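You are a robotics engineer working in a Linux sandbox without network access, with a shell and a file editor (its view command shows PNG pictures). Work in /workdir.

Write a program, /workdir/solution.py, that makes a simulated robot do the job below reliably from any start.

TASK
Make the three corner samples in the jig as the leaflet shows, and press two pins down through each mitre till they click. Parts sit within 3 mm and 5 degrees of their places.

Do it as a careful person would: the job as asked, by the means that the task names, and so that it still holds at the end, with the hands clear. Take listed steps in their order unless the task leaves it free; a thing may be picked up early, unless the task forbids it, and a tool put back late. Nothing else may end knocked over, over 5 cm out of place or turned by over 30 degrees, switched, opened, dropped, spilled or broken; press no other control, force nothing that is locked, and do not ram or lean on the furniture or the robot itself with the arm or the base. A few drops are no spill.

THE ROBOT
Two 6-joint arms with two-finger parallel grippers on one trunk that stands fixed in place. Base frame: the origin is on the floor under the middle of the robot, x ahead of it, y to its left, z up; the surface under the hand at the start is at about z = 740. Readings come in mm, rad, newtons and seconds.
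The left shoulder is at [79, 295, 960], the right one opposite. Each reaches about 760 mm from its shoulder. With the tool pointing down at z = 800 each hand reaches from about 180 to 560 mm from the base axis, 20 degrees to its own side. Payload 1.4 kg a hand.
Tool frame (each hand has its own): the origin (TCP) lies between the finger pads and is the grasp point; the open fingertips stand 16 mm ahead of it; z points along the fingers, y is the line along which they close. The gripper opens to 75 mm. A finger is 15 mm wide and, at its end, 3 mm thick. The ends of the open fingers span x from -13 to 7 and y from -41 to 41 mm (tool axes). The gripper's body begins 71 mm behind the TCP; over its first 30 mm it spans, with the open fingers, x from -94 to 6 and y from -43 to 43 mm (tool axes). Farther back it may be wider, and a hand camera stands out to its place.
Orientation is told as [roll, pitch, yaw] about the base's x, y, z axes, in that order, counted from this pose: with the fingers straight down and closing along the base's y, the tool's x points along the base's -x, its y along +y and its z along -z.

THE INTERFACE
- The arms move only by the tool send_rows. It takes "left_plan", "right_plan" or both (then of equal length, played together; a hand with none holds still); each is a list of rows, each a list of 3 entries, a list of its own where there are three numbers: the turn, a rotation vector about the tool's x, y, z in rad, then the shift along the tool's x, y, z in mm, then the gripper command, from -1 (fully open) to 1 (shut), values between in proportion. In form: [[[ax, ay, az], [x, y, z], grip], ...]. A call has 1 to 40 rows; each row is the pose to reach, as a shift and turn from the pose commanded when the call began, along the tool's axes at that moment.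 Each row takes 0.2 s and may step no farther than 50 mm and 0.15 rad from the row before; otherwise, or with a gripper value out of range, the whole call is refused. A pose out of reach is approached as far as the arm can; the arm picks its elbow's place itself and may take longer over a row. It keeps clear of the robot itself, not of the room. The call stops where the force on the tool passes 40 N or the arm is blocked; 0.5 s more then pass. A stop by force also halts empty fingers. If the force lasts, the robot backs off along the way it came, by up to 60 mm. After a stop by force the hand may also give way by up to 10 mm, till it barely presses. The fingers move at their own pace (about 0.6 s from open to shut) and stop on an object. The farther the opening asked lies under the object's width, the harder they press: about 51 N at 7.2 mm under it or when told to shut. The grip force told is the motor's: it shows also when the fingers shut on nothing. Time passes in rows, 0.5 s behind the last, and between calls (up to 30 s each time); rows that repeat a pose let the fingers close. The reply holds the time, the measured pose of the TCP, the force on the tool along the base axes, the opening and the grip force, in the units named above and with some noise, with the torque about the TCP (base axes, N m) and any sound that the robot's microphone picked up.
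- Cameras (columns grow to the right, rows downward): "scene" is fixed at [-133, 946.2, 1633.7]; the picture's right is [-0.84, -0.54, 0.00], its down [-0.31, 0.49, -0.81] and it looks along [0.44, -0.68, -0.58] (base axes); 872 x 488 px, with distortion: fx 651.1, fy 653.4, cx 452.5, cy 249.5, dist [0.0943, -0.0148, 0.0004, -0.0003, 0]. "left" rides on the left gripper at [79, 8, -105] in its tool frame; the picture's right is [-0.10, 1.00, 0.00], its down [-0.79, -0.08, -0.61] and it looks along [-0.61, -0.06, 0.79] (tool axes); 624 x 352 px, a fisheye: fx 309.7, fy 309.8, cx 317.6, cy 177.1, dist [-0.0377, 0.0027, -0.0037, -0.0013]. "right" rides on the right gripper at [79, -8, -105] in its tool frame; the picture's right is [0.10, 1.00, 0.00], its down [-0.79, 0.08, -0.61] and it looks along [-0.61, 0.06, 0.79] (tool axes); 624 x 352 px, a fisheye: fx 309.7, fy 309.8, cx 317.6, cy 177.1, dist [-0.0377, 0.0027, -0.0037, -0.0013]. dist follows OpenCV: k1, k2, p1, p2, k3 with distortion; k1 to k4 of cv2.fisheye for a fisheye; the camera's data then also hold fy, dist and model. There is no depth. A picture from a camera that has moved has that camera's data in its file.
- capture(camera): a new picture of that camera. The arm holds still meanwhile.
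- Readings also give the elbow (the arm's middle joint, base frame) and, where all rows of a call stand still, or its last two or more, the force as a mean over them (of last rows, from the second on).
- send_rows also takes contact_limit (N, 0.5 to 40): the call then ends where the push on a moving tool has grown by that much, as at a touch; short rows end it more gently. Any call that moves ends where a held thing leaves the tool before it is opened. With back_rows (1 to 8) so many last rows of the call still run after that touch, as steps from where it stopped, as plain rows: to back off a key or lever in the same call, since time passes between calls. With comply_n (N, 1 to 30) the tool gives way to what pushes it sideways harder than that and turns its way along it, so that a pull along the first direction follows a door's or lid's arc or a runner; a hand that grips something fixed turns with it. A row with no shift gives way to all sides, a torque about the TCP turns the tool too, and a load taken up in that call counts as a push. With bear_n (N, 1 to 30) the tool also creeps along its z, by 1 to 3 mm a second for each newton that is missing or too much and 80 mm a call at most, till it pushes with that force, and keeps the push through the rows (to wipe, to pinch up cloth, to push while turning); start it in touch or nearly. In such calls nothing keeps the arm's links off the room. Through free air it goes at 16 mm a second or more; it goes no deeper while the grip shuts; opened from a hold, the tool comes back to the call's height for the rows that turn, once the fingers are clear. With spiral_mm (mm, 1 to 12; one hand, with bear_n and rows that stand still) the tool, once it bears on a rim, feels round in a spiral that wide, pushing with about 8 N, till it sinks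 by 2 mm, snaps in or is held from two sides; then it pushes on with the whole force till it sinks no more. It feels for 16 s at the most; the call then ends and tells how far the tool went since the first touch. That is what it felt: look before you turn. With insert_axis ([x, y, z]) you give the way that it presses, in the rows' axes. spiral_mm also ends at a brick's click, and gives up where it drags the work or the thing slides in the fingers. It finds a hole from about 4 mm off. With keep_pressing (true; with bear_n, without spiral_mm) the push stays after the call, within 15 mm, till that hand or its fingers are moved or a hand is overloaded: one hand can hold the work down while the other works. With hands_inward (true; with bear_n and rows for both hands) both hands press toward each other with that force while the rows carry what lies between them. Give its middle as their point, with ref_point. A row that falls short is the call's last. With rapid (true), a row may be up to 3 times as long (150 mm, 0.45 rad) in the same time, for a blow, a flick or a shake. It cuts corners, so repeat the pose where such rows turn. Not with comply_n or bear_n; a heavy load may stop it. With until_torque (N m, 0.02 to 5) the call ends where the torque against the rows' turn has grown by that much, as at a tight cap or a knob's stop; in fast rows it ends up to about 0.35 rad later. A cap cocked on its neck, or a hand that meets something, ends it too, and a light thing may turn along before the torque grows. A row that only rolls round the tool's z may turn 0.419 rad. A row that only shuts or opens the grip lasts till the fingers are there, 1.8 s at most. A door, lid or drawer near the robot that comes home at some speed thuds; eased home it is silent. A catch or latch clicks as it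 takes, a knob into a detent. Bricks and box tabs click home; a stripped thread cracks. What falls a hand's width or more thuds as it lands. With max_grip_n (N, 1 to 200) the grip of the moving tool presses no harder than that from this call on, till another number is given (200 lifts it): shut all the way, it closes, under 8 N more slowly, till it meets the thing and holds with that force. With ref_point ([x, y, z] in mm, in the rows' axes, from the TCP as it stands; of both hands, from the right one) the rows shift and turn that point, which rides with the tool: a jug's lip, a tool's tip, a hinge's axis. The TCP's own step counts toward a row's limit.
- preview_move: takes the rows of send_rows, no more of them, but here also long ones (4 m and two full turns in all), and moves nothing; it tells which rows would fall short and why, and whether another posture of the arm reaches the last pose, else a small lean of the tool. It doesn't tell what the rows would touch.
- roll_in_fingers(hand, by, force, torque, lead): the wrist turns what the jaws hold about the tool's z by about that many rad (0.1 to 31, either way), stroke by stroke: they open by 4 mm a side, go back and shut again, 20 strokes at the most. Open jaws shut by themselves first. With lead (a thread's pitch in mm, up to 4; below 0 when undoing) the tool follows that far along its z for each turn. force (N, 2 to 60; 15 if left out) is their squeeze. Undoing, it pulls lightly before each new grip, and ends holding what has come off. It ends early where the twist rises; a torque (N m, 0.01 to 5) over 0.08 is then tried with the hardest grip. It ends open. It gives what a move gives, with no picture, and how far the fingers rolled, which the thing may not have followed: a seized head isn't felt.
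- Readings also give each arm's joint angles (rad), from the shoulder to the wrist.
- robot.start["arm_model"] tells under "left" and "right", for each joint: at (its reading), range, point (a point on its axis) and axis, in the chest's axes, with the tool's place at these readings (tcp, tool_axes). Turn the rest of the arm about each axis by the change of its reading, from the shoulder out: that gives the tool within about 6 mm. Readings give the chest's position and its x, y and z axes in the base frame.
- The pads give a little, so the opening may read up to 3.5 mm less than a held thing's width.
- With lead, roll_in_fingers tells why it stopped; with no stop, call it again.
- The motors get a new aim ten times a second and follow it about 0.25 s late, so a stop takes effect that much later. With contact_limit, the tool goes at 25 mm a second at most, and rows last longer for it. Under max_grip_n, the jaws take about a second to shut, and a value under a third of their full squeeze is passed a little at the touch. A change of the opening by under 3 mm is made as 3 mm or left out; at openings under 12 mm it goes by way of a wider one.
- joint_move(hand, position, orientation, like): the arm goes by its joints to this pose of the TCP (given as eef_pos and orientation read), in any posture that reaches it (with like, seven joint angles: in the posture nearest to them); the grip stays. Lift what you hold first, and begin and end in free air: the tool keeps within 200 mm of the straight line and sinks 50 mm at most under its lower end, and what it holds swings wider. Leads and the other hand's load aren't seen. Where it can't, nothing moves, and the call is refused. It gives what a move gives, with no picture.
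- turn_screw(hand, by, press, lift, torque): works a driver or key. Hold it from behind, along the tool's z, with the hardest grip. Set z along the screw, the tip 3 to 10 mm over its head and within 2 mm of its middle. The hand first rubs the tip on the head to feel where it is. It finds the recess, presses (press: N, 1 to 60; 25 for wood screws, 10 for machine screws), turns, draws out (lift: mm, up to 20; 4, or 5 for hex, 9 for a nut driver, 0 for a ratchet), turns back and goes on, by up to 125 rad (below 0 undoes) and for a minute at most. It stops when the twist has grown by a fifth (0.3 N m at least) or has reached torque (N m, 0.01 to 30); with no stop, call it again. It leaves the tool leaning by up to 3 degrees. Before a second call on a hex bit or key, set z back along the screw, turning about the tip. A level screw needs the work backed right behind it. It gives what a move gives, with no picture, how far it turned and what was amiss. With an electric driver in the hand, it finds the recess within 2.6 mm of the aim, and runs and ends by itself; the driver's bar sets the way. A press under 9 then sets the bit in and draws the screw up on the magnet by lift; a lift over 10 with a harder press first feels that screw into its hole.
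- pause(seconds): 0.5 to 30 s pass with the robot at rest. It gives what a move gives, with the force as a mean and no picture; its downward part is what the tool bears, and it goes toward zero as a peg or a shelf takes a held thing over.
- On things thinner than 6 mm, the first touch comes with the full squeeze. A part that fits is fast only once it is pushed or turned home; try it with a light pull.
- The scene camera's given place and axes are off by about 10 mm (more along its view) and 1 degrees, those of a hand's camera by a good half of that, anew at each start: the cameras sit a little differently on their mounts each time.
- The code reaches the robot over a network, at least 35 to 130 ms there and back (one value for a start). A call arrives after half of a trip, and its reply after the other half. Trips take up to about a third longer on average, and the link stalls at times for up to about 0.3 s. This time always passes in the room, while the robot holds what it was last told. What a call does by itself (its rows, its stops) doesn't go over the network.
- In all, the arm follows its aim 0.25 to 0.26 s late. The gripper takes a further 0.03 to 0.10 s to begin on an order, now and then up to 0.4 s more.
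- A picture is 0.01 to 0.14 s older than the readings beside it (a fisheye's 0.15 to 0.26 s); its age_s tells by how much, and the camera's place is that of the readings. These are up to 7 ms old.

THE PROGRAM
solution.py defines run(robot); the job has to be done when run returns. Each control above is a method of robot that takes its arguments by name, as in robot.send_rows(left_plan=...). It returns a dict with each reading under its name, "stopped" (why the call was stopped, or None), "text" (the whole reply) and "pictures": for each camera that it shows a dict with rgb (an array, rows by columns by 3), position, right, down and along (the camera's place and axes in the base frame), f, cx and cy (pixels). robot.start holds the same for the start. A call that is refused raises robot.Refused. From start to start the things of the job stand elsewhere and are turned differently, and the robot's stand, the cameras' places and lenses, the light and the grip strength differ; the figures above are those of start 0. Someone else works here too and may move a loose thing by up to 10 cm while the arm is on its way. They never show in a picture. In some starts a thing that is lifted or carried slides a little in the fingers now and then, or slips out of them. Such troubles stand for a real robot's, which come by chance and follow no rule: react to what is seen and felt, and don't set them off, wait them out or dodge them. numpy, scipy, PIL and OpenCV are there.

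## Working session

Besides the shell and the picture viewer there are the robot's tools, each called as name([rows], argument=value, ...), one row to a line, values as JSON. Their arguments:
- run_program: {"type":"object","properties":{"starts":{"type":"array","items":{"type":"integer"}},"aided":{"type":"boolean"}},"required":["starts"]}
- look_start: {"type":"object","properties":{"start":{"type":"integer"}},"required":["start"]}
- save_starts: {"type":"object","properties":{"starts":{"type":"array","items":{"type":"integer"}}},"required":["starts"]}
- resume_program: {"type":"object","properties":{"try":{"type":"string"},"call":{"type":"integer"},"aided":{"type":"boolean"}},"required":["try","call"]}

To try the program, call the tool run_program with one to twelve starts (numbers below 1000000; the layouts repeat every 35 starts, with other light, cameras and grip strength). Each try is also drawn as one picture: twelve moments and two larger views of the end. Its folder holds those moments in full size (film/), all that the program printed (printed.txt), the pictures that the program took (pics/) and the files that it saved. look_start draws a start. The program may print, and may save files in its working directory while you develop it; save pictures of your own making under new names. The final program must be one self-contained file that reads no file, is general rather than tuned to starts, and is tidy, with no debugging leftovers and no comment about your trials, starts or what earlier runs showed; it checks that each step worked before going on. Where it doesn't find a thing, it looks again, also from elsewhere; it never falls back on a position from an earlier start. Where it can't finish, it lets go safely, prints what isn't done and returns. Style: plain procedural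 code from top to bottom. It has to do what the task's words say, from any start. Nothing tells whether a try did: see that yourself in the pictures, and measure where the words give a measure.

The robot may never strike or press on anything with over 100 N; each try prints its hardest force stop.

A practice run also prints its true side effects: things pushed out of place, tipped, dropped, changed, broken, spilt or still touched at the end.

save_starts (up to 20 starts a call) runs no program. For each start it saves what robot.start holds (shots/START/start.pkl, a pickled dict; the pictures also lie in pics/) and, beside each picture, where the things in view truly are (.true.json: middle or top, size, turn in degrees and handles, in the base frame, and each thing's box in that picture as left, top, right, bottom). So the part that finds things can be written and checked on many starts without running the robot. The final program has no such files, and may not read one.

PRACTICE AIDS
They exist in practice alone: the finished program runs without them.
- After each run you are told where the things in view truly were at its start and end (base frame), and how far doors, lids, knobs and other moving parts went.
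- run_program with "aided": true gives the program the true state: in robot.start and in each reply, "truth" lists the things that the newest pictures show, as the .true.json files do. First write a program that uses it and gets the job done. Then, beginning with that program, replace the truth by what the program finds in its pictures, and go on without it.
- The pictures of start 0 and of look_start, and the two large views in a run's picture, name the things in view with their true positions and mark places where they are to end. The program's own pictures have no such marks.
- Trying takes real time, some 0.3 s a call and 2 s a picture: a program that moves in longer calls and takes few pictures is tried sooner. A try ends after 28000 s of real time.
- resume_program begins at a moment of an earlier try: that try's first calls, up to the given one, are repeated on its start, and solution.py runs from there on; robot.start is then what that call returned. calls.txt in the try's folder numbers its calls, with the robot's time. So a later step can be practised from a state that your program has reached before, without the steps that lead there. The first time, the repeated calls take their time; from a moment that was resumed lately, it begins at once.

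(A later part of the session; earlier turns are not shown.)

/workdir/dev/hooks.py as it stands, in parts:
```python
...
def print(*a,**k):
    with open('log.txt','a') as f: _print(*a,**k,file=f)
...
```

run_program(starts=[351,352,360,362,364,353,357,365,366,369,376,383], aided=true)

```text
start 351: the program ran to its end; ended at 1936 s after 1545 calls; force stops 0; side effects: none; picture: runs/044_start351/film.png
truly, at the start (base frame, mm): upright sample leg middle [329.0, 112.0, 799.0], turned -96.0 degrees; lying sample leg middle [360.0, -345.0, 764.0], turned 41.0 degrees; upright sample leg middle [682.0, 76.0, 784.0], turned 89.0 degrees; lying sample leg middle [322.0, 25.0, 764.0], turned 73.0 degrees; upright sample leg middle [385.0, -86.0, 799.0], turned -22.0 degrees; lying sample leg middle [386.0, -244.0, 764.0], turned -41.0 degrees; corner sample job board middle [480.0, -82.0, 757.0], turned -90.0 degrees; pinning jig middle [540.0, -82.0, 798.0], turned -90.0 degrees; keepsake button middle [333.0, 438.0, 750.0], turned -90.0 degrees; peg holder middle [333.0, 498.0, 744.0], turned -90.0 degrees
truly, at the end (base frame, mm): upright sample leg middle [541.0, 78.0, 811.0], turned -91.0 degrees; lying sample leg middle [541.0, 42.0, 846.0], turned -91.0 degrees; upright sample leg middle [541.0, -47.0, 811.0], turned -90.0 degrees; lying sample leg middle [541.0, -83.0, 846.0], turned -91.0 degrees; upright sample leg middle [541.0, -172.0, 811.0], turned -90.0 degrees; lying sample leg middle [541.0, -208.0, 846.0], turned -90.0 degrees; corner pin middle [467.0, -12.0, 750.0], turned 97.0 degrees
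seated [1, 1, 1, 1, 1, 1] pinned 5 t 1936 pics 433 cpu 372 real 3955

start 352: the program ran to its end; ended at 1440 s after 1072 calls; force stops 0; side effects: none; picture: runs/044_start352/film.png
truly, at the start (base frame, mm): upright sample leg middle [632.0, 43.0, 749.0], turned -23.0 degrees; lying sample leg middle [625.0, -449.0, 749.0], turned 86.0 degrees; upright sample leg middle [411.0, -29.0, 799.0], turned -166.0 degrees; lying sample leg middle [277.0, -134.0, 764.0], turned 141.0 degrees; upright sample leg middle [474.0, 232.0, 799.0], turned 146.0 degrees; lying sample leg middle [566.0, -174.0, 764.0], turned 99.0 degrees; corner sample job board middle [430.0, -82.0, 757.0], turned -90.0 degrees; pinning jig middle [490.0, -82.0, 798.0], turned -90.0 degrees; keepsake button middle [283.0, 438.0, 750.0], turned -90.0 degrees
truly, at the end (base frame, mm): upright sample leg middle [489.0, 78.0, 811.0], turned -90.0 degrees; lying sample leg middle [489.0, 43.0, 846.0], turned -90.0 degrees; upright sample leg middle [490.0, -47.0, 811.0], turned -90.0 degrees; lying sample leg middle [489.0, -82.0, 846.0], turned -90.0 degrees; upright sample leg middle [490.0, -172.0, 811.0], turned -90.0 degrees; lying sample leg middle [490.0, -207.0, 846.0], turned -90.0 degrees; corner pin middle [489.0, 87.0, 849.0], turned -117.0 degrees
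seated [1, 1, 1, 1, 1, 1] pinned 6 t 1440 pics 283 cpu 245 real 2542

start 360: the program ran to its end; ended at 1202 s after 1035 calls; force stops 0; side effects: none; picture: runs/044_start360/film.png
truly, at the start (base frame, mm): upright sample leg middle [374.0, 430.0, 799.0], turned -37.0 degrees; lying sample leg middle [518.0, -283.0, 764.0], turned -86.0 degrees; upright sample leg middle [605.0, 369.0, 799.0], turned -108.0 degrees; lying sample leg middle [322.0, -36.0, 764.0], turned 100.0 degrees; upright sample leg middle [627.0, 325.0, 799.0], turned 21.0 degrees; lying sample leg middle [632.0, 36.0, 764.0], turned 68.0 degrees; corner sample job board middle [480.0, 68.0, 757.0], turned -90.0 degrees; pinning jig middle [540.0, 68.0, 798.0], turned -90.0 degrees; keepsake button middle [333.0, 588.0, 750.0], turned -90.0 degrees
truly, at the end (base frame, mm): upright sample leg middle [540.0, 228.0, 811.0], turned -90.0 degrees; lying sample leg middle [540.0, 193.0, 846.0], turned -90.0 degrees; upright sample leg middle [540.0, 103.0, 811.0], turned -90.0 degrees; lying sample leg middle [540.0, 68.0, 846.0], turned -91.0 degrees; upright sample leg middle [540.0, -22.0, 811.0], turned -90.0 degrees; lying sample leg middle [540.0, -57.0, 846.0], turned -90.0 degrees; corner pin middle [540.0, 236.0, 850.0], turned -78.0 degrees; peg holder middle [333.0, 648.0, 744.0], turned -90.0 degrees; keepsake plate middle [333.0, 688.0, 750.0], turned -90.0 degrees
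seated [1, 1, 1, 1, 1, 1] pinned 6 t 1202 pics 273 cpu 94 real 2228

start 362: the program ran to its end; ended at 1926 s after 1763 calls; force stops 0; side effects: none; picture: runs/044_start362/film.png
truly, at the start (base frame, mm): upright sample leg middle [538.0, 242.0, 799.0], turned -17.0 degrees; lying sample leg middle [709.0, -327.0, 764.0], turned -77.0 degrees; upright sample leg middle [568.0, 84.0, 799.0], turned 64.0 degrees; lying sample leg middle [444.0, -26.0, 764.0], turned 179.0 degrees; upright sample leg middle [428.0, 106.0, 799.0], turned -90.0 degrees; lying sample leg middle [552.0, -224.0, 764.0], turned -84.0 degrees; corner sample job board middle [580.0, -32.0, 757.0], turned -90.0 degrees; keepsake button middle [433.0, 488.0, 750.0], turned -90.0 degrees; pinning jig middle [640.0, -32.0, 798.0], turned -90.0 degrees
truly, at the end (base frame, mm): upright sample leg middle [608.0, 126.0, 811.0], turned -92.0 degrees; lying sample leg middle [607.0, 91.0, 846.0], turned -92.0 degrees; upright sample leg middle [605.0, 1.0, 811.0], turned -91.0 degrees; lying sample leg middle [604.0, -34.0, 846.0], turned -91.0 degrees; upright sample leg middle [602.0, -124.0, 811.0], turned -92.0 degrees; lying sample leg middle [602.0, -159.0, 846.0], turned -92.0 degrees; keepsake button middle [433.0, 488.0, 750.0], turned -90.0 degrees; peg holder middle [433.0, 548.0, 744.0], turned -90.0 degrees; keepsake plate middle [433.0, 588.0, 750.0], turned -90.0 degrees
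seated [1, 1, 1, 1, 1, 1] pinned 5 t 1926 pics 436 cpu 148 real 3685

start 364: the program ran to its end; ended at 1918 s after 1406 calls; force stops 0; side effects: none; picture: runs/044_start364/film.png
truly, at the start (base frame, mm): upright sample leg middle [527.0, 347.0, 799.0], turned 3.0 degrees; lying sample leg middle [466.0, 84.0, 764.0], turned 57.0 degrees; upright sample leg middle [730.0, 470.0, 799.0], turned -141.0 degrees; lying sample leg middle [534.0, -309.0, 764.0], turned 88.0 degrees; upright sample leg middle [581.0, 398.0, 799.0], turned 38.0 degrees; lying sample leg middle [509.0, -130.0, 764.0], turned -89.0 degrees; corner sample job board middle [580.0, 68.0, 757.0], turned -90.0 degrees; pinning jig middle [640.0, 68.0, 798.0], turned -90.0 degrees
truly, at the end (base frame, mm): upright sample leg middle [602.0, 231.0, 811.0], turned -90.0 degrees; lying sample leg middle [602.0, 195.0, 846.0], turned -90.0 degrees; upright sample leg middle [602.0, 105.0, 811.0], turned -90.0 degrees; lying sample leg middle [602.0, 70.0, 846.0], turned -90.0 degrees; upright sample leg middle [603.0, -19.0, 811.0], turned -90.0 degrees; lying sample leg middle [603.0, -55.0, 846.0], turned -90.0 degrees; keepsake button middle [433.0, 588.0, 750.0], turned -90.0 degrees; peg holder middle [433.0, 648.0, 744.0], turned -90.0 degrees; keepsake plate middle [433.0, 688.0, 750.0], turned -90.0 degrees
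seated [1, 1, 1, 1, 1, 1] pinned 5 t 1918 pics 372 cpu 192 real 3299

start 353: the program ran to its end; ended at 1570 s after 1422 calls; force stops 0; side effects: none; picture: runs/044_start353/film.png
truly, at the start (base frame, mm): upright sample leg middle [438.0, 243.0, 799.0], turned 161.0 degrees; lying sample leg middle [399.0, -464.0, 764.0], turned 98.0 degrees; upright sample leg middle [680.0, 213.0, 799.0], turned -102.0 degrees; lying sample leg middle [376.0, -330.0, 764.0], turned -33.0 degrees; upright sample leg middle [562.0, 206.0, 799.0], turned 130.0 degrees; lying sample leg middle [527.0, -373.0, 764.0], turned 148.0 degrees; corner sample job board middle [530.0, -132.0, 757.0], turned -90.0 degrees; pinning jig middle [590.0, -132.0, 798.0], turned -90.0 degrees; keepsake button middle [383.0, 388.0, 750.0], turned -90.0 degrees
truly, at the end (base frame, mm): upright sample leg middle [591.0, 28.0, 811.0], turned -91.0 degrees; lying sample leg middle [591.0, -7.0, 846.0], turned -91.0 degrees; upright sample leg middle [591.0, -97.0, 811.0], turned -90.0 degrees; lying sample leg middle [591.0, -132.0, 846.0], turned -90.0 degrees; upright sample leg middle [590.0, -222.0, 811.0], turned -90.0 degrees; lying sample leg middle [591.0, -257.0, 846.0], turned -90.0 degrees; keepsake plate middle [383.0, 488.0, 750.0], turned -90.0 degrees; keepsake button middle [383.0, 388.0, 750.0], turned -90.0 degrees; peg holder middle [383.0, 448.0, 744.0], turned -90.0 degrees
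seated [1, 1, 1, 1, 1, 1] pinned 6 t 1570 pics 398 cpu 115 real 2989

start 357: the program ran to its end; ended at 1433 s after 1360 calls; force stops 0; side effects: none; picture: runs/044_start357/film.png
truly, at the start (base frame, mm): upright sample leg middle [397.0, 283.0, 799.0], turned -172.0 degrees; lying sample leg middle [628.0, -58.0, 764.0], turned 101.0 degrees; upright sample leg middle [615.0, 188.0, 799.0], turned 90.0 degrees; lying sample leg middle [350.0, -57.0, 764.0], turned 138.0 degrees; upright sample leg middle [638.0, 142.0, 799.0], turned 116.0 degrees; lying sample leg middle [345.0, -266.0, 764.0], turned 104.0 degrees; corner sample job board middle [480.0, 18.0, 757.0], turned -90.0 degrees; pinning jig middle [540.0, 18.0, 798.0], turned -90.0 degrees; keepsake button middle [333.0, 538.0, 750.0], turned -90.0 degrees; peg holder middle [333.0, 598.0, 744.0], turned -90.0 degrees
truly, at the end (base frame, mm): upright sample leg middle [540.0, 178.0, 811.0], turned -90.0 degrees; lying sample leg middle [540.0, 142.0, 846.0], turned -90.0 degrees; upright sample leg middle [540.0, 53.0, 811.0], turned -90.0 degrees; lying sample leg middle [540.0, 17.0, 846.0], turned -90.0 degrees; upright sample leg middle [540.0, -72.0, 811.0], turned -90.0 degrees; lying sample leg middle [540.0, -108.0, 846.0], turned -90.0 degrees; keepsake button middle [333.0, 538.0, 750.0], turned -90.0 degrees; peg holder middle [333.0, 598.0, 744.0], turned -90.0 degrees; keepsake plate middle [333.0, 638.0, 750.0], turned -90.0 degrees
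seated [1, 1, 1, 1, 1, 1] pinned 6 t 1433 pics 359 cpu 121 real 3190

start 365: the program ran to its end; ended at 1854 s after 1347 calls; force stops 0; side effects: none; picture: runs/044_start365/film.png
truly, at the start (base frame, mm): upright sample leg middle [271.0, 123.0, 799.0], turned 174.0 degrees; lying sample leg middle [315.0, -270.0, 764.0], turned -177.0 degrees; upright sample leg middle [235.0, 297.0, 799.0], turned -63.0 degrees; lying sample leg middle [241.0, -114.0, 764.0], turned 29.0 degrees; upright sample leg middle [403.0, 225.0, 799.0], turned -103.0 degrees; lying sample leg middle [597.0, -364.0, 755.0], turned 111.0 degrees; corner sample job board middle [380.0, -32.0, 757.0], turned -90.0 degrees; pinning jig middle [440.0, -32.0, 798.0], turned -90.0 degrees; keepsake button middle [233.0, 488.0, 750.0], turned -90.0 degrees
truly, at the end (base frame, mm): upright sample leg middle [439.0, 128.0, 811.0], turned -90.0 degrees; lying sample leg middle [439.0, 93.0, 846.0], turned -90.0 degrees; upright sample leg middle [439.0, 3.0, 811.0], turned -90.0 degrees; lying sample leg middle [440.0, -32.0, 846.0], turned -90.0 degrees; upright sample leg middle [439.0, -122.0, 811.0], turned -90.0 degrees; lying sample leg middle [440.0, -157.0, 846.0], turned -90.0 degrees
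seated [1, 1, 1, 1, 1, 1] pinned 6 t 1854 pics 352 cpu 279 real 3284

start 366: the program ran to its end; ended at 2151 s after 2150 calls; force stops 0; side effects: sample pin is still touched; picture: runs/044_start366/film.png
truly, at the start (base frame, mm): upright sample leg middle [369.0, 300.0, 799.0], turned -95.0 degrees; lying sample leg middle [688.0, -293.0, 764.0], turned -78.0 degrees; upright sample leg middle [544.0, 346.0, 799.0], turned 12.0 degrees; lying sample leg middle [524.0, -210.0, 764.0], turned -5.0 degrees; upright sample leg middle [633.0, 457.0, 799.0], turned -119.0 degrees; lying sample leg middle [396.0, 166.0, 764.0], turned 71.0 degrees; corner sample job board middle [530.0, 68.0, 757.0], turned -90.0 degrees; pinning jig middle [590.0, 68.0, 798.0], turned -90.0 degrees
truly, at the end (base frame, mm): upright sample leg middle [590.0, 227.0, 811.0], turned -90.0 degrees; lying sample leg middle [590.0, 192.0, 846.0], turned -90.0 degrees; upright sample leg middle [590.0, 102.0, 811.0], turned -90.0 degrees; lying sample leg middle [590.0, 67.0, 846.0], turned -90.0 degrees; upright sample leg middle [590.0, -22.0, 811.0], turned -90.0 degrees; lying sample leg middle [590.0, -57.0, 846.0], turned -90.0 degrees; corner pin middle [459.0, 128.0, 816.0], turned -87.0 degrees; corner pin middle [515.0, 89.0, 750.0], turned 92.0 degrees; corner sample job board middle [530.0, 68.0, 757.0], turned -90.0 degrees; pinning jig middle [590.0, 68.0, 798.0], turned -90.0 degrees; leaflet middle [835.0, 175.0, 873.0], turned -89.0 degrees
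TIME CAP
seated [1, 1, 1, 1, 1, 1] pinned 4 t 2150 pics 528 cpu 141 real 4521

start 369: the program ran to its end; ended at 995 s after 851 calls; force stops 0; side effects: none; picture: runs/044_start369/film.png
truly, at the start (base frame, mm): upright sample leg middle [385.0, 162.0, 799.0], turned 54.0 degrees; lying sample leg middle [226.0, -216.0, 764.0], turned -93.0 degrees; upright sample leg middle [315.0, 285.0, 799.0], turned -150.0 degrees; lying sample leg middle [272.0, -331.0, 764.0], turned 15.0 degrees; upright sample leg middle [265.0, 70.0, 799.0], turned 80.0 degrees; lying sample leg middle [251.0, -472.0, 758.0], turned 134.0 degrees; pinning jig middle [440.0, -82.0, 798.0], turned -90.0 degrees; corner sample job board middle [380.0, -82.0, 757.0], turned -90.0 degrees; keepsake button middle [233.0, 438.0, 750.0], turned -90.0 degrees
truly, at the end (base frame, mm): upright sample leg middle [441.0, 78.0, 811.0], turned -91.0 degrees; lying sample leg middle [441.0, 43.0, 846.0], turned -90.0 degrees; upright sample leg middle [440.0, -47.0, 811.0], turned -90.0 degrees; lying sample leg middle [441.0, -82.0, 846.0], turned -90.0 degrees; upright sample leg middle [440.0, -172.0, 811.0], turned -90.0 degrees; lying sample leg middle [440.0, -208.0, 846.0], turned -90.0 degrees; corner pin middle [441.0, 86.0, 849.0], turned -74.0 degrees
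seated [1, 1, 1, 1, 1, 1] pinned 6 t 995 pics 247 cpu 78 real 2037

start 376: the program ran to its end; ended at 1482 s after 1221 calls; force stops 0; side effects: none; picture: runs/044_start376/film.png
truly, at the start (base frame, mm): upright sample leg middle [409.0, 140.0, 799.0], turned 124.0 degrees; lying sample leg middle [580.0, -316.0, 764.0], turned 161.0 degrees; upright sample leg middle [296.0, 209.0, 799.0], turned -120.0 degrees; lying sample leg middle [465.0, -371.0, 764.0], turned -102.0 degrees; upright sample leg middle [517.0, 442.0, 799.0], turned 162.0 degrees; lying sample leg middle [237.0, -198.0, 749.0], turned 74.0 degrees; corner sample job board middle [430.0, 18.0, 757.0], turned -90.0 degrees; pinning jig middle [490.0, 18.0, 798.0], turned -90.0 degrees
truly, at the end (base frame, mm): upright sample leg middle [491.0, 179.0, 811.0], turned -90.0 degrees; lying sample leg middle [492.0, 144.0, 846.0], turned -89.0 degrees; upright sample leg middle [492.0, 54.0, 811.0], turned -90.0 degrees; lying sample leg middle [492.0, 19.0, 846.0], turned -90.0 degrees; upright sample leg middle [492.0, -71.0, 811.0], turned -90.0 degrees; lying sample leg middle [492.0, -106.0, 846.0], turned -90.0 degrees; corner pin middle [491.0, 187.0, 850.0], turned 13.0 degrees
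seated [1, 1, 1, 1, 1, 1] pinned 6 t 1482 pics 312 cpu 144 real 2782

start 383: the program ran to its end; ended at 1933 s after 2040 calls; force stops 0; side effects: none; picture: runs/044_start383/film.png
truly, at the start (base frame, mm): upright sample leg middle [489.0, 226.0, 799.0], turned 162.0 degrees; lying sample leg middle [328.0, -400.0, 764.0], turned 158.0 degrees; upright sample leg middle [350.0, 289.0, 799.0], turned -107.0 degrees; lying sample leg middle [353.0, -154.0, 764.0], turned 142.0 degrees; upright sample leg middle [441.0, 175.0, 799.0], turned -20.0 degrees; lying sample leg middle [637.0, -324.0, 764.0], turned -125.0 degrees; corner sample job board middle [480.0, -32.0, 757.0], turned -90.0 degrees; pinning jig middle [540.0, -32.0, 798.0], turned -90.0 degrees
truly, at the end (base frame, mm): upright sample leg middle [541.0, 128.0, 811.0], turned -90.0 degrees; lying sample leg middle [541.0, 93.0, 846.0], turned -90.0 degrees; upright sample leg middle [541.0, 3.0, 811.0], turned -90.0 degrees; lying sample leg middle [541.0, -33.0, 846.0], turned -90.0 degrees; upright sample leg middle [541.0, -122.0, 811.0], turned -90.0 degrees; lying sample leg middle [541.0, -158.0, 846.0], turned -90.0 degrees; corner pin middle [481.0, 132.0, 750.0], turned 66.0 degrees; corner pin middle [536.0, -120.0, 862.0], turned -70.0 degrees
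seated [1, 1, 1, 1, 1, 1] pinned 4 t 1932 pics 607 cpu 156 real 4310
```

```bash
cd /workdir; cat > pl2.py <<'EOF'
import sys,glob,re
for d in sorted(glob.glob(f'runs/{sys.argv[1]}_*')):
    t=open(d+'/log.txt').read(); out=[]
    for part in re.split(r'\n(?=pin \()',t)[1:]:
        s=''
        for l in part.split('\n'):
            l=l.strip()
            if l.startswith('take'): s+='T'
            elif l.startswith('tip'): s+='i' if float(l.split()[-1])>10 else '?'
            elif l.startswith('aimed X'): s+='x'
            elif l.startswith('dip') and not s.endswith('d'): s+='d'
            elif l.startswith('sink') and not s.endswith('s'): s+='s'
            elif l.startswith('after'): s+='A'
            elif l.startswith('pressed'): s+='P' if 'True' in l else 'p'
            elif l.startswith('PIN LOST'): s+='[L]'
            elif l.startswith('FORCED'): s+='[F%s]'%l.split()[2][:3]
            elif l.startswith('fallen'): s+='N' if l.endswith('None') else 'g'
            elif l.startswith('swung'): s+='W'
            elif l.startswith('STOP'): s+='!'
        out.append(s+('+' if 'snap' in part or 'P' in s else '-'))
    print(d[-4:],' '.join(out))
EOF
python pl2.py 044
```

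```text
t351 TididsAdP+ TidsAdP+ TidsAdP+ TidsAdP+ TidsAdP+ Tid?didid[Fin]sidididsidsidsidsidsidsidsids-
t352 TidsAdP+ TidsAdpdP+ TidsAdP+ TidsAdP+ TididsAdP+ Tid[Fin]sAdP+
t353 TidsAdP+ TidsAdpdP+ TidididsAdpdpdpdP+ TidsAdP+ TididsAdP+ Ti[Fins][L]gW??d??d??d??[L]ggWididsAdpdpdP+
t357 TixidsAdpdP+ TidsAdP+ Tididsid?id??d?ididsAdP+ TidsAdP+ TididididsAdP+ Tid[Fin]sAdP+
t360 TidsAdP+ TidsAdP+ TidsAdP+ TidsAdpdP+ TidsAdP+ Ti[Fins][L]ggWidsAdP+
t362 TidsAdpdpdpdpdpdpdpdp- TidididsAdpdP+ TidsAdP+ TidsAdpdpdpdpdP+ TidsAdpdpdpdP+ TididididididsAdpdpdpdP+
t364 TidsAdpdpdpdP+ TidsAdpdpdpdpdP+ TidsAdP+ TididsAdpdpdP+ TidsAdP+ Tid[Fin]sididi!x[L]N-
t365 TididsAdP+ TidsAdP+ TidsAdP+ TidsAdP+ TidsAdP+ Tid[Fon][L]TggggWidididsAdP+
t366 TididsAdpdP+ Tidsixidsixidsidsixididsidsidsidsidsids- TididididsAdP+ TidsAdP+ TidididididsAdpdpdP+ T-
t369 TidsAdP+ TidsAdP+ TidsAdP+ TidsAdP+ TidsAdP+ Tid[Fin]sAdP+
t376 TididsAdP+ TididsAdP+ TidsAdP+ TidsAdP+ TidsAdpdP+ Ti[Fins][L]gWidsAdP+
t383 TidsAdpdpdP+ TidsAdP+ TidsidsidsidsidsidsidsidsidsidsidsAdpdpdpdpdpdpdpdp- TidsidsidsAdpdpdpdpdpdpdpdp- TidsAdP+ TidsidsididididsAdP+
```

```bash
cd /workdir; wc -l src/*.py; cat src/h_pins.py
```

```text
   166 src/a_geom.py
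   209 src/b_vision.py
   105 src/c_models.py
   366 src/d_arm.py
   368 src/e_plan.py
   334 src/f_find.py
   306 src/g_legs.py
   292 src/h_pins.py
   354 src/i_loose.py
    34 src/j_run.py
  2534 total


# ---------------------------------------------------------------- seeing the pins

def summit(scores):
    """The place of the highest score, to a fraction of a cell, and that score."""
    i, j = np.array(np.unravel_index(scores[1:-1, 1:-1].argmax(), np.array(scores.shape) - 2)) + 1
    trios = scores[i - 1:i + 2, j], scores[i, j - 1:j + 2]
    return np.array([i, j]) + [np.clip((a - c) / min(a - 2 * b + c, -1e-6) / 2, -0.5, 0.5) for a, b, c in trios], scores[i, j]


def tip_scores(picture, centre, along):
    """How well a thin bar that runs along a direction ends at each half pixel about centre."""
    v, u = np.meshgrid(np.arange(-24, 24.1, 0.5), np.arange(-18, 18.1, 0.5), indexing='ij')
    uv = centre + v[..., None] * along + u[..., None] * [along[1], -along[0]]
    patch = sample(picture['soft'], uv)
    stands_out = norm((patch - median_filter(patch, (1, 23, 1))) @ (np.eye(3) * 2 - 1 / 3))
    material = cast(seen_from(picture['pose'], world_items()) + picture['own'], pixel_rays(picture, uv.reshape(-1, 2)))[2]
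    seen = cv2.erode((material == MATERIAL['blue']).reshape(u.shape).astype(np.uint8), np.ones((5, 13), np.uint8)) * 1.0
    v, u = np.meshgrid(np.arange(-9, 9.1, 0.5), np.arange(-4.5, 4.6, 0.5), indexing='ij')
    bar, flanks = np.exp(-(u / 1.5) ** 2), (np.abs(u) > 2.4) * 1.0
    end, shaft, beyond, beside = [correlate(stands_out * seen, w) / (correlate(seen, w) + 0.1 * w.sum()) for w in (
        bar * (v < 0) * (v > -3.1), bar * (v < 0), bar * (v > 0) * (v < 3.1), flanks * (v < 3))]
    scores = np.minimum(end, 1.3 * shaft) - beyond + 0.5 * (np.minimum(shaft, 1.3 * end) - 2 * beside)
    return (scores * cv2.erode(seen, np.ones((9, 1), np.uint8)))[20:-20, 18:-18]


def correct_tip(pin, rates, miss, noise):
    """Takes a measurement into what is known of a held pin's tip."""
    gain = pin['doubt'] @ rates.T @ np.linalg.inv(rates @ pin['doubt'] @ rates.T + noise ** 2 * np.eye(len(miss)))
    pin['tip'], pin['doubt'] = pin['tip'] + gain @ miss, pin['doubt'] - gain @ rates @ pin['doubt']


def loosen_tip(pin, across, along):
    shank = np.outer(*[unit(pin['tip'] - pin['head'])] * 2)
    pin['doubt'] = pin['doubt'] + across ** 2 * (np.eye(3) - shank) + along ** 2 * shank


def see_tip(hand, pin, picture):
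    """Measures the held pin's tip against the blue of the board. Tells whether it was seen."""
    view = inv(S[hand]['mount'])
    end = pin['tip'] - 1.0 * unit(pin['tip'] - pin['head'])  # the very point is too thin to show
    centre, head = project(picture, apply(view, [end, pin['head']]))
    along = unit(centre - head)
    rates = np.array([along, [along[1], -along[0]]]) @ (project(picture, apply(view, end + 0.01 * np.eye(3))) - centre).T / 0.01
    place, score = summit(tip_scores(picture, centre, along))
    note('    tip', DEV['n'], place / 2 - [14, 9], '%.0f' % score)
    if score > 10:
        correct_tip(pin, rates, place / 2 - [14, 9], 0.3)
    return score > 10


def see_hole(picture, name, pin):
    """Measures a hole in a sample's top, unless the hand or the pin hides it."""
    view, hole = inv(picture['pose']), S['holes'][name]
    shank = project(picture, apply(view @ picture['tool'], np.linspace(pin['head'], pin['tip'], 20)))
    hidden = cast(picture['own'], unit(apply(view, hole + grid([-2.5, 2.5], [-2.5, 2.5], [0]))))[1].max() >= 0
    if hidden or norm(shank - project(picture, apply(view, hole))).min() < 6.5:
        return
    patch = sample(picture['soft'], project(picture, apply(view, hole + grid(*[np.arange(-4, 4.1, 0.25)] * 2, [0]))))
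    odd = (norm(patch - np.median(patch, 0)) / norm(np.median(patch, 0))).reshape(33, 33)
    place, strength = summit((cv2.GaussianBlur(odd, (0, 0), 2.5) - cv2.GaussianBlur(odd, (0, 0), 7))[8:-8, 8:-8])
    if strength > 0.06 and np.abs(place - 8).max() < 7.4:
        S['holes'][name] = hole + np.r_[place * 0.25 - 2, 0] * min(strength / 0.2, 0.85)
    note('    hole', DEV['n'], place * 0.25 - 2, '%.2f' % strength, (S['holes'][name] - [JIG_X, STATION_Y[name[0]] + HOLES_Y[name[1]], 0])[:2])


# ---------------------------------------------------------------- handling the pins

HEAD_IN_HAND = np.array([1.5, 0.0, 11.5])
SHOULDER = np.eye(6)[1]
PIN_SEARCH = [(0, 0), (0, 0), (-1.3, 0), (1.3, 0), (0, 1.2), (0, -1.2), (0, 0), (-2.4, 0), (-1.2, 1.2), (-1.2, -1.2),
              (1.2, 1.2), (1.2, -1.2), (2.4, 0), (0, 0)]
PRESS_SEARCH = [0, 0, -1, 0, -2, 1, -1, 0]


def pin_yaw(world, hand, head, pitch, heights):
    """The least cost, and its yaw, for a pitched tool that has a pin's head at these heights over a place."""
    towards, best = head - apply(inv(S['board']), (60, 300 * SIDE[hand], 0)), (np.inf, 0.0)
    for turn in (0, 0.3, -0.3, 0.6, -0.6, 1.0, -1.0):
        yaw = np.arctan2(towards[1], towards[0]) + turn
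        T = tool_pose(head, yaw, pitch) @ shift(-HEAD_IN_HAND)
        way = [joints_for(hand, shift(height * UP) @ T) for height in heights]
        if any(q is None for q in way):
            continue
        cost = 0.3 * turn ** 2 + 0.3 * yaw ** 2 + max(map(posture_cost, way))
        if cost < best[0] and clearance(world, hand_solids(shift(min(heights) * UP) @ T, 12)) > 0.5:
            best = cost, yaw
    return best


def plan_pin(k, name):
    """The hand and its pitch for a pin and a hole, with its yaw at each of them. None if no hand reaches both."""
    world, least, plan = obstacles(), np.inf, None
    for pitch in np.arange(0, 1.01, 0.1):
        lean_cost = 4 * pitch ** 2 + 20 * max(pitch - 0.6, 0) ** 2
        for hand in HANDS if lean_cost < least else ():
            cost, yaw = pin_yaw(world, hand, S['holes'][name] + PIN_LENGTH * UP, pitch, (-14, 16))
            pick_cost, pick_yaw = pin_yaw(world, hand, S['pins'][k], pitch, (0, 30))
            if lean_cost + cost + 0.4 * pick_cost < least:
                least, plan = lean_cost + cost + 0.4 * pick_cost, (hand, pitch, pick_yaw, yaw)
    return plan


def holds_pin(hand):
    return 1.0 < S[hand]['gap'] < 5


def take_pin(hand, top, yaw, pitch, tries):
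    """Draws up a standing pin by its head, gripping so much lower at each try. Gives it in the tool's frame, or None."""
    T = tool_pose(top, yaw, pitch) @ shift(-HEAD_IN_HAND)
    for lower in tries:
        S[hand]['opening'] = 14.0
        move_to(hand, shift(30 * UP) @ T)
        look(hand)
        slide_to(hand, T)
        for _ in range(2):
            settle(hand, shift(-lower * UP) @ T, HEAD_IN_HAND, (0.8, 0.8, 0.02), 6)
            tool = look(hand)['tool']
        head, tip = apply(inv(tool), [top, top - PIN_LENGTH * UP]) * [1, 0, 1]
        set_gap(hand, 0.0)
        if not holds_pin(hand):
            set_gap(hand, 14.0)
        slide_to(hand, shift(22 * UP) @ T, 5)
        note('  take', top[1].round(), 'gap', S[hand]['gap'], apply(inv(tool), top))
        if holds_pin(hand):
            pin = {'head': head, 'tip': tip, 'doubt': np.zeros((3, 3))}
            loosen_tip(pin, 1.5, 0.4)
            return pin
    return None


def inspect_pin(hand, pin, R, y):
    """Holds the pin before the blue between the strip and the jig, with the tool turned to R. Tells whether its tip shows."""
    ray = R @ unit(pin['tip'] - S[hand]['mount'][:3, 3])
    for distance in (85, 110):
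        tip = np.array([-8, y + 50 * ray[1], 0]) - distance * ray
        if move_to(hand, pose(R, tip) @ shift(-pin['tip'])) and holds_pin(hand) and see_tip(hand, pin, look(hand)):
            return True
    return False


def upright_turn(hand, pin, name, yaw, pitch):
    """The tool's turn that stands the held pin upright over its hole, as nearly as the arm allows."""
    x, y, z = unit(pin['tip'] - pin['head'])
    for part in (1, 0.7, 0.35, 0):
        roll = np.clip(y, -0.05, 0.05) - np.arcsin(y)
        R = rot_z(yaw) @ rot_x(part * roll) @ rot_y(-pitch - part * np.clip(np.arctan2(x, z) - pitch, -0.35, 0.35)) @ DOWN
        if all(joints_for(hand, pose(R, S['holes'][name] + height * UP) @ shift(-pin['head'])) is not None for height in (7, 41)):
            break
    return R


def shoulder_fall(hand, point):
    """The way that a point of the tool rises with the shoulder, for each mm of height, and the mm that it sinks per rad."""
    rate = board_jacobian(hand, point)[:3, 1]
    return rate / rate[2], -rate[2]


def aim_over(hand, point, R, target):
    """Holds a point of the tool where the shoulder alone will bring it down on a place, which target tells from each
    picture. Gives its height over that place, or None."""
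    for attempt in range(10):
        picture = look(hand)
        goal, place, slope = target(picture), apply(picture['tool'], point), shoulder_fall(hand, point)[0]
        if goal is None:
            break
        miss = goal + 4.5 * slope - place
        across = (miss - slope * miss[2])[:2]
        if norm(across) < 0.4 + 0.08 * attempt and abs(miss[2]) < 2.5:
            note('   aimed', attempt, DEV['n'], across, pin_truth(DEV['hole']))
            return place[2] - goal[2]
        settle(hand, pose(R, apply(tool_now(hand), point) + miss) @ shift(-point), point, (0.35, 1.8, 0.06), 5, slope)
        rest(hand)
    note('   aimed X', DEV['n'], [0, 0])
    return None


def dip(hand, point, depth):
    """Lowers a point of the tool softly, by the shoulder alone."""
    start = S[hand]['q'] + friction_lead(hand, SHOULDER)
    parts = np.linspace(0, depth, int(depth / 1.5) + 2)
    send(hand, [start + SHOULDER * part / shoulder_fall(hand, point)[1] for part in parts])


def seen_over(hand, point, name):
    """Where a point of the pushing tool is seen, counted from a hole."""
    return apply(look(hand, True)['tool'], point) - S['holes'][name]


def land(hand, point, name, height, level):
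    """Lowers a point of the tool from a height till it rests, or is well under a level. Gives where it is seen then."""
    for _ in range(3):
        dip(hand, point, 4 + np.clip(height - level, 0, 9))
        place = seen_over(hand, point, name)
        note('   dip', DEV['n'], place, S[hand]['force'], pin_truth(name))
        if place[2] < level - 4 or place[2] > height - 0.8:
            break
        height = place[2]
    return place


def sink_pin(hand, pin, name, R):
    """Leads the pin on with a light push, swaying it where it catches. Tells whether it is halfway down its hole.

    A pin in its hole bears the push somewhere on the way; one that has folded aside lets the fingers come right down.
    """
    T, height, bore = pose(R, S['holes'][name]) @ shift(-pin['head']), seen_over(hand, pin['head'], name)[2], False
    for turn in range(24):
        if height < (13.5 if bore else 8.5) or height > 20.5 and turn > 3 or not holds_pin(hand):
            break
        circle = [rot_z(2.1 * (turn + part)) @ (min(0.3 + 0.3 * turn, 3), 0, height - 2) for part in (0.5, 1)]
        follow(hand, [joints_toward(hand, shift(place) @ T) for place in circle],
               leading(hand, pin['head'], -(1 if height > 20.5 else 2.5) * UP))
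        before, height = height, seen_over(hand, pin['head'], name)[2]
        bore |= 8.5 < height < 20.5 and before - height < 1.2
        note('   sink', turn, apply(DEV['T'], pin['head']) - S['holes'][name], S[hand]['force'], pin_truth(name))
    return bore and height < 13.5


def enter_hole(hand, pin, name, R, aside):
    """Brings the held pin halfway down its hole. Tells whether it got there; if not, it is lifted out again."""
    def target(picture):
        see_hole(picture, name, pin)
        return S['holes'][name] + aside if holds_pin(hand) else None

    move_to(hand, pose(R, S['holes'][name] + 16 * UP) @ shift(-pin['tip']))
    height = aim_over(hand, pin['tip'], R, target)
    if height is not None and -9.5 < land(hand, pin['tip'], name, height, 0)[2] < -1.3 and sink_pin(hand, pin, name, R):
        return True
    tool = look(hand, True)['tool']
    depth = SAMPLE_TOP - apply(tool, pin['tip'])[2]
    if abs(depth) < 1.3:
        correct_tip(pin, tool[2:3, :3], np.array([depth]), 0.4)
    loosen_tip(pin, 0.8 + 0.3 * max(depth, 0), 0.1 + 0.15 * min(abs(depth), 4))
    ease(hand)
    slide_to(hand, shift((max(depth, 0) + 10) * UP) @ tool_now(hand), 3)
    return False


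def push_down(hand, point, name, lowest, most):
    """Pushes harder and harder with a point of the tool, till it clicks or is as low as it can get. Gives its height."""
    arm, lead, start = S[hand], leading(hand, point, -UP), tool_now(hand)
    q, top = joints_toward(hand, shift(-2 * UP) @ start), apply(start, point)[2] - SAMPLE_TOP
    for force in range(4, most + 1, 4):
        went = send(hand, between(hand, arm['aim'], q + lead * force, 6) + [q + lead * force])
        height = seen_over(hand, point, name)[2]
        note('   push', force, apply(DEV['T'], point) - S['holes'][name], arm['force'], arm['gap'], pin_truth(name), extra())
        if S['clicked'] or height < lowest or not went:
            break
    if went:
        send(hand, between(hand, arm['aim'], joints_toward(hand, shift((height - top) * UP) @ start), 20))
    ease(hand)
    return height


def press_pin(hand, name, height, R, aside):
    """Presses a pin that stands so high with the lowest edge of the shut fingertips, if that comes down on its head."""
    edge = np.array([np.clip(0.3 - 16 * R[2, 0], 0, 6), 0, 16])
    slide_to(hand, pose(R, S['holes'][name] + (height + 12) * UP) @ shift(-edge))
    set_gap(hand, 0.0)
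    rest(hand)
    above = aim_over(hand, edge, R, lambda picture: S['holes'][name] + aside + height * UP)
    if above is not None and norm((land(hand, edge, name, height + above, height) - aside)[:2]) < 2:
        push_down(hand, edge, name, 0.6, 24)
    ease(hand)


def drive_pin(hand, pin, name, R, yaw, pitch):
    """Pushes an entered pin down by its head as far as the fingers let it, and presses it home. Tells whether it clicked."""
    ease(hand)
    T = pose(R, S['holes'][name] + seen_over(hand, pin['head'], name)[2] * UP) @ shift(-pin['head'])
    settle(hand, T, pin['head'], (0.6, 2, 0.05), 4)
    height = max(push_down(hand, pin['head'], name, 7.5, 16), 6 if holds_pin(hand) else 14)
    note('   after', DEV['n'], height, pin_truth(name))
    set_gap(hand, 12.0)
    for aside in PRESS_SEARCH:
        slide_to(hand, shift(8 * UP) @ tool_now(hand))
        if S['clicked']:
            break
        press_pin(hand, name, height, tool_pose(UP, yaw, pitch)[:3, :3], rot_z(yaw) @ (aside, 0, 0))
        note('   pressed', DEV['n'], S['clicked'], pin_truth(name))
    slide_to(hand, shift(14 * UP) @ tool_now(hand))
    return S['clicked']


def lay_down_pin(hand, pin, R, y):
    """Lets go of a pin just over the board."""
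    move_to(hand, pose(R, (-16, y, 50)) @ shift(-pin['head']))
    slide_to(hand, pose(R, (-16, y, 26)) @ shift(-pin['head']))
    set_gap(hand, 14.0)
    slide_to(hand, shift(20 * UP) @ tool_now(hand))
```

```bash
cd /workdir; python pl2.py 044; cat src/j_run.py
```

```text
t351 TididsAdP+ TidsAdP+ TidsAdP+ TidsAdP+ TidsAdP+ Tid?didid[Fin]sidididsidsidsidsidsidsidsids-
t352 TidsAdP+ TidsAdpdP+ TidsAdP+ TidsAdP+ TididsAdP+ Tid[Fin]sAdP+
t353 TidsAdP+ TidsAdpdP+ TidididsAdpdpdpdP+ TidsAdP+ TididsAdP+ Ti[Fins][L]gW??d??d??d??[L]ggWididsAdpdpdP+
t357 TixidsAdpdP+ TidsAdP+ Tididsid?id??d?ididsAdP+ TidsAdP+ TididididsAdP+ Tid[Fin]sAdP+
t360 TidsAdP+ TidsAdP+ TidsAdP+ TidsAdpdP+ TidsAdP+ Ti[Fins][L]ggWidsAdP+
t362 TidsAdpdpdpdpdpdpdpdp- TidididsAdpdP+ TidsAdP+ TidsAdpdpdpdpdP+ TidsAdpdpdpdP+ TididididididsAdpdpdpdP+
t364 TidsAdpdpdpdP+ TidsAdpdpdpdpdP+ TidsAdP+ TididsAdpdpdP+ TidsAdP+ Tid[Fin]sididi!x[L]N-
t365 TididsAdP+ TidsAdP+ TidsAdP+ TidsAdP+ TidsAdP+ Tid[Fon][L]TggggWidididsAdP+
t366 TididsAdpdP+ Tidsixidsixidsidsixididsidsidsidsidsids- TididididsAdP+ TidsAdP+ TidididididsAdpdpdP+ T-
t369 TidsAdP+ TidsAdP+ TidsAdP+ TidsAdP+ TidsAdP+ Tid[Fin]sAdP+
t376 TididsAdP+ TididsAdP+ TidsAdP+ TidsAdP+ TidsAdpdP+ Ti[Fins][L]gWidsAdP+
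t383 TidsAdpdpdP+ TidsAdP+ TidsidsidsidsidsidsidsidsidsidsidsAdpdpdpdpdpdpdpdp- TidsidsidsAdpdpdpdpdpdpdpdp- TidsAdP+ TidsidsididididsAdP+


# ---------------------------------------------------------------- the job

def station_legs(colour):
    return [leg for leg in S['legs'] if leg['colour'] == colour]


def do_job():
    """The leaflet's steps: the uprights, the lying legs, the outer pins and the inner pins."""
    survey()
    if S['board'][0, 3] > 555:
        draw_board_near()
    for kind in LEG_AXES:
        for colour in 2 * LEG_COLOURS:
            upright, lying = station_legs(colour)
            leg = upright if kind == 'upright' else lying
            if not leg['seated'] and (leg is upright or upright['seated']):
                seat_leg(leg)
    from_left = sorted(S['holes'], key=lambda name: -S['holes'][name][1])
    for name in S['holes']:
        if all(leg['seated'] for leg in station_legs(name[0])) and set_pin(from_left.index(name), name):
            S['pinned'].append(name)


def run(robot):
    begin(robot)
    do_job()
    for hand in HANDS:
        park(hand)
    undone = [f"the {leg['colour']} {leg['kind']} leg is not in the jig" for leg in S['legs'] if not leg['seated']]
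    undone += [f"the {colour} sample's {('outer', 'inner')[k]} pin is not home" for colour, k in S['holes']
               if (colour, k) not in S['pinned']]
    print('Not done: ' + '; '.join(undone) + '.' if undone else 'All three samples are made and pinned.')
```

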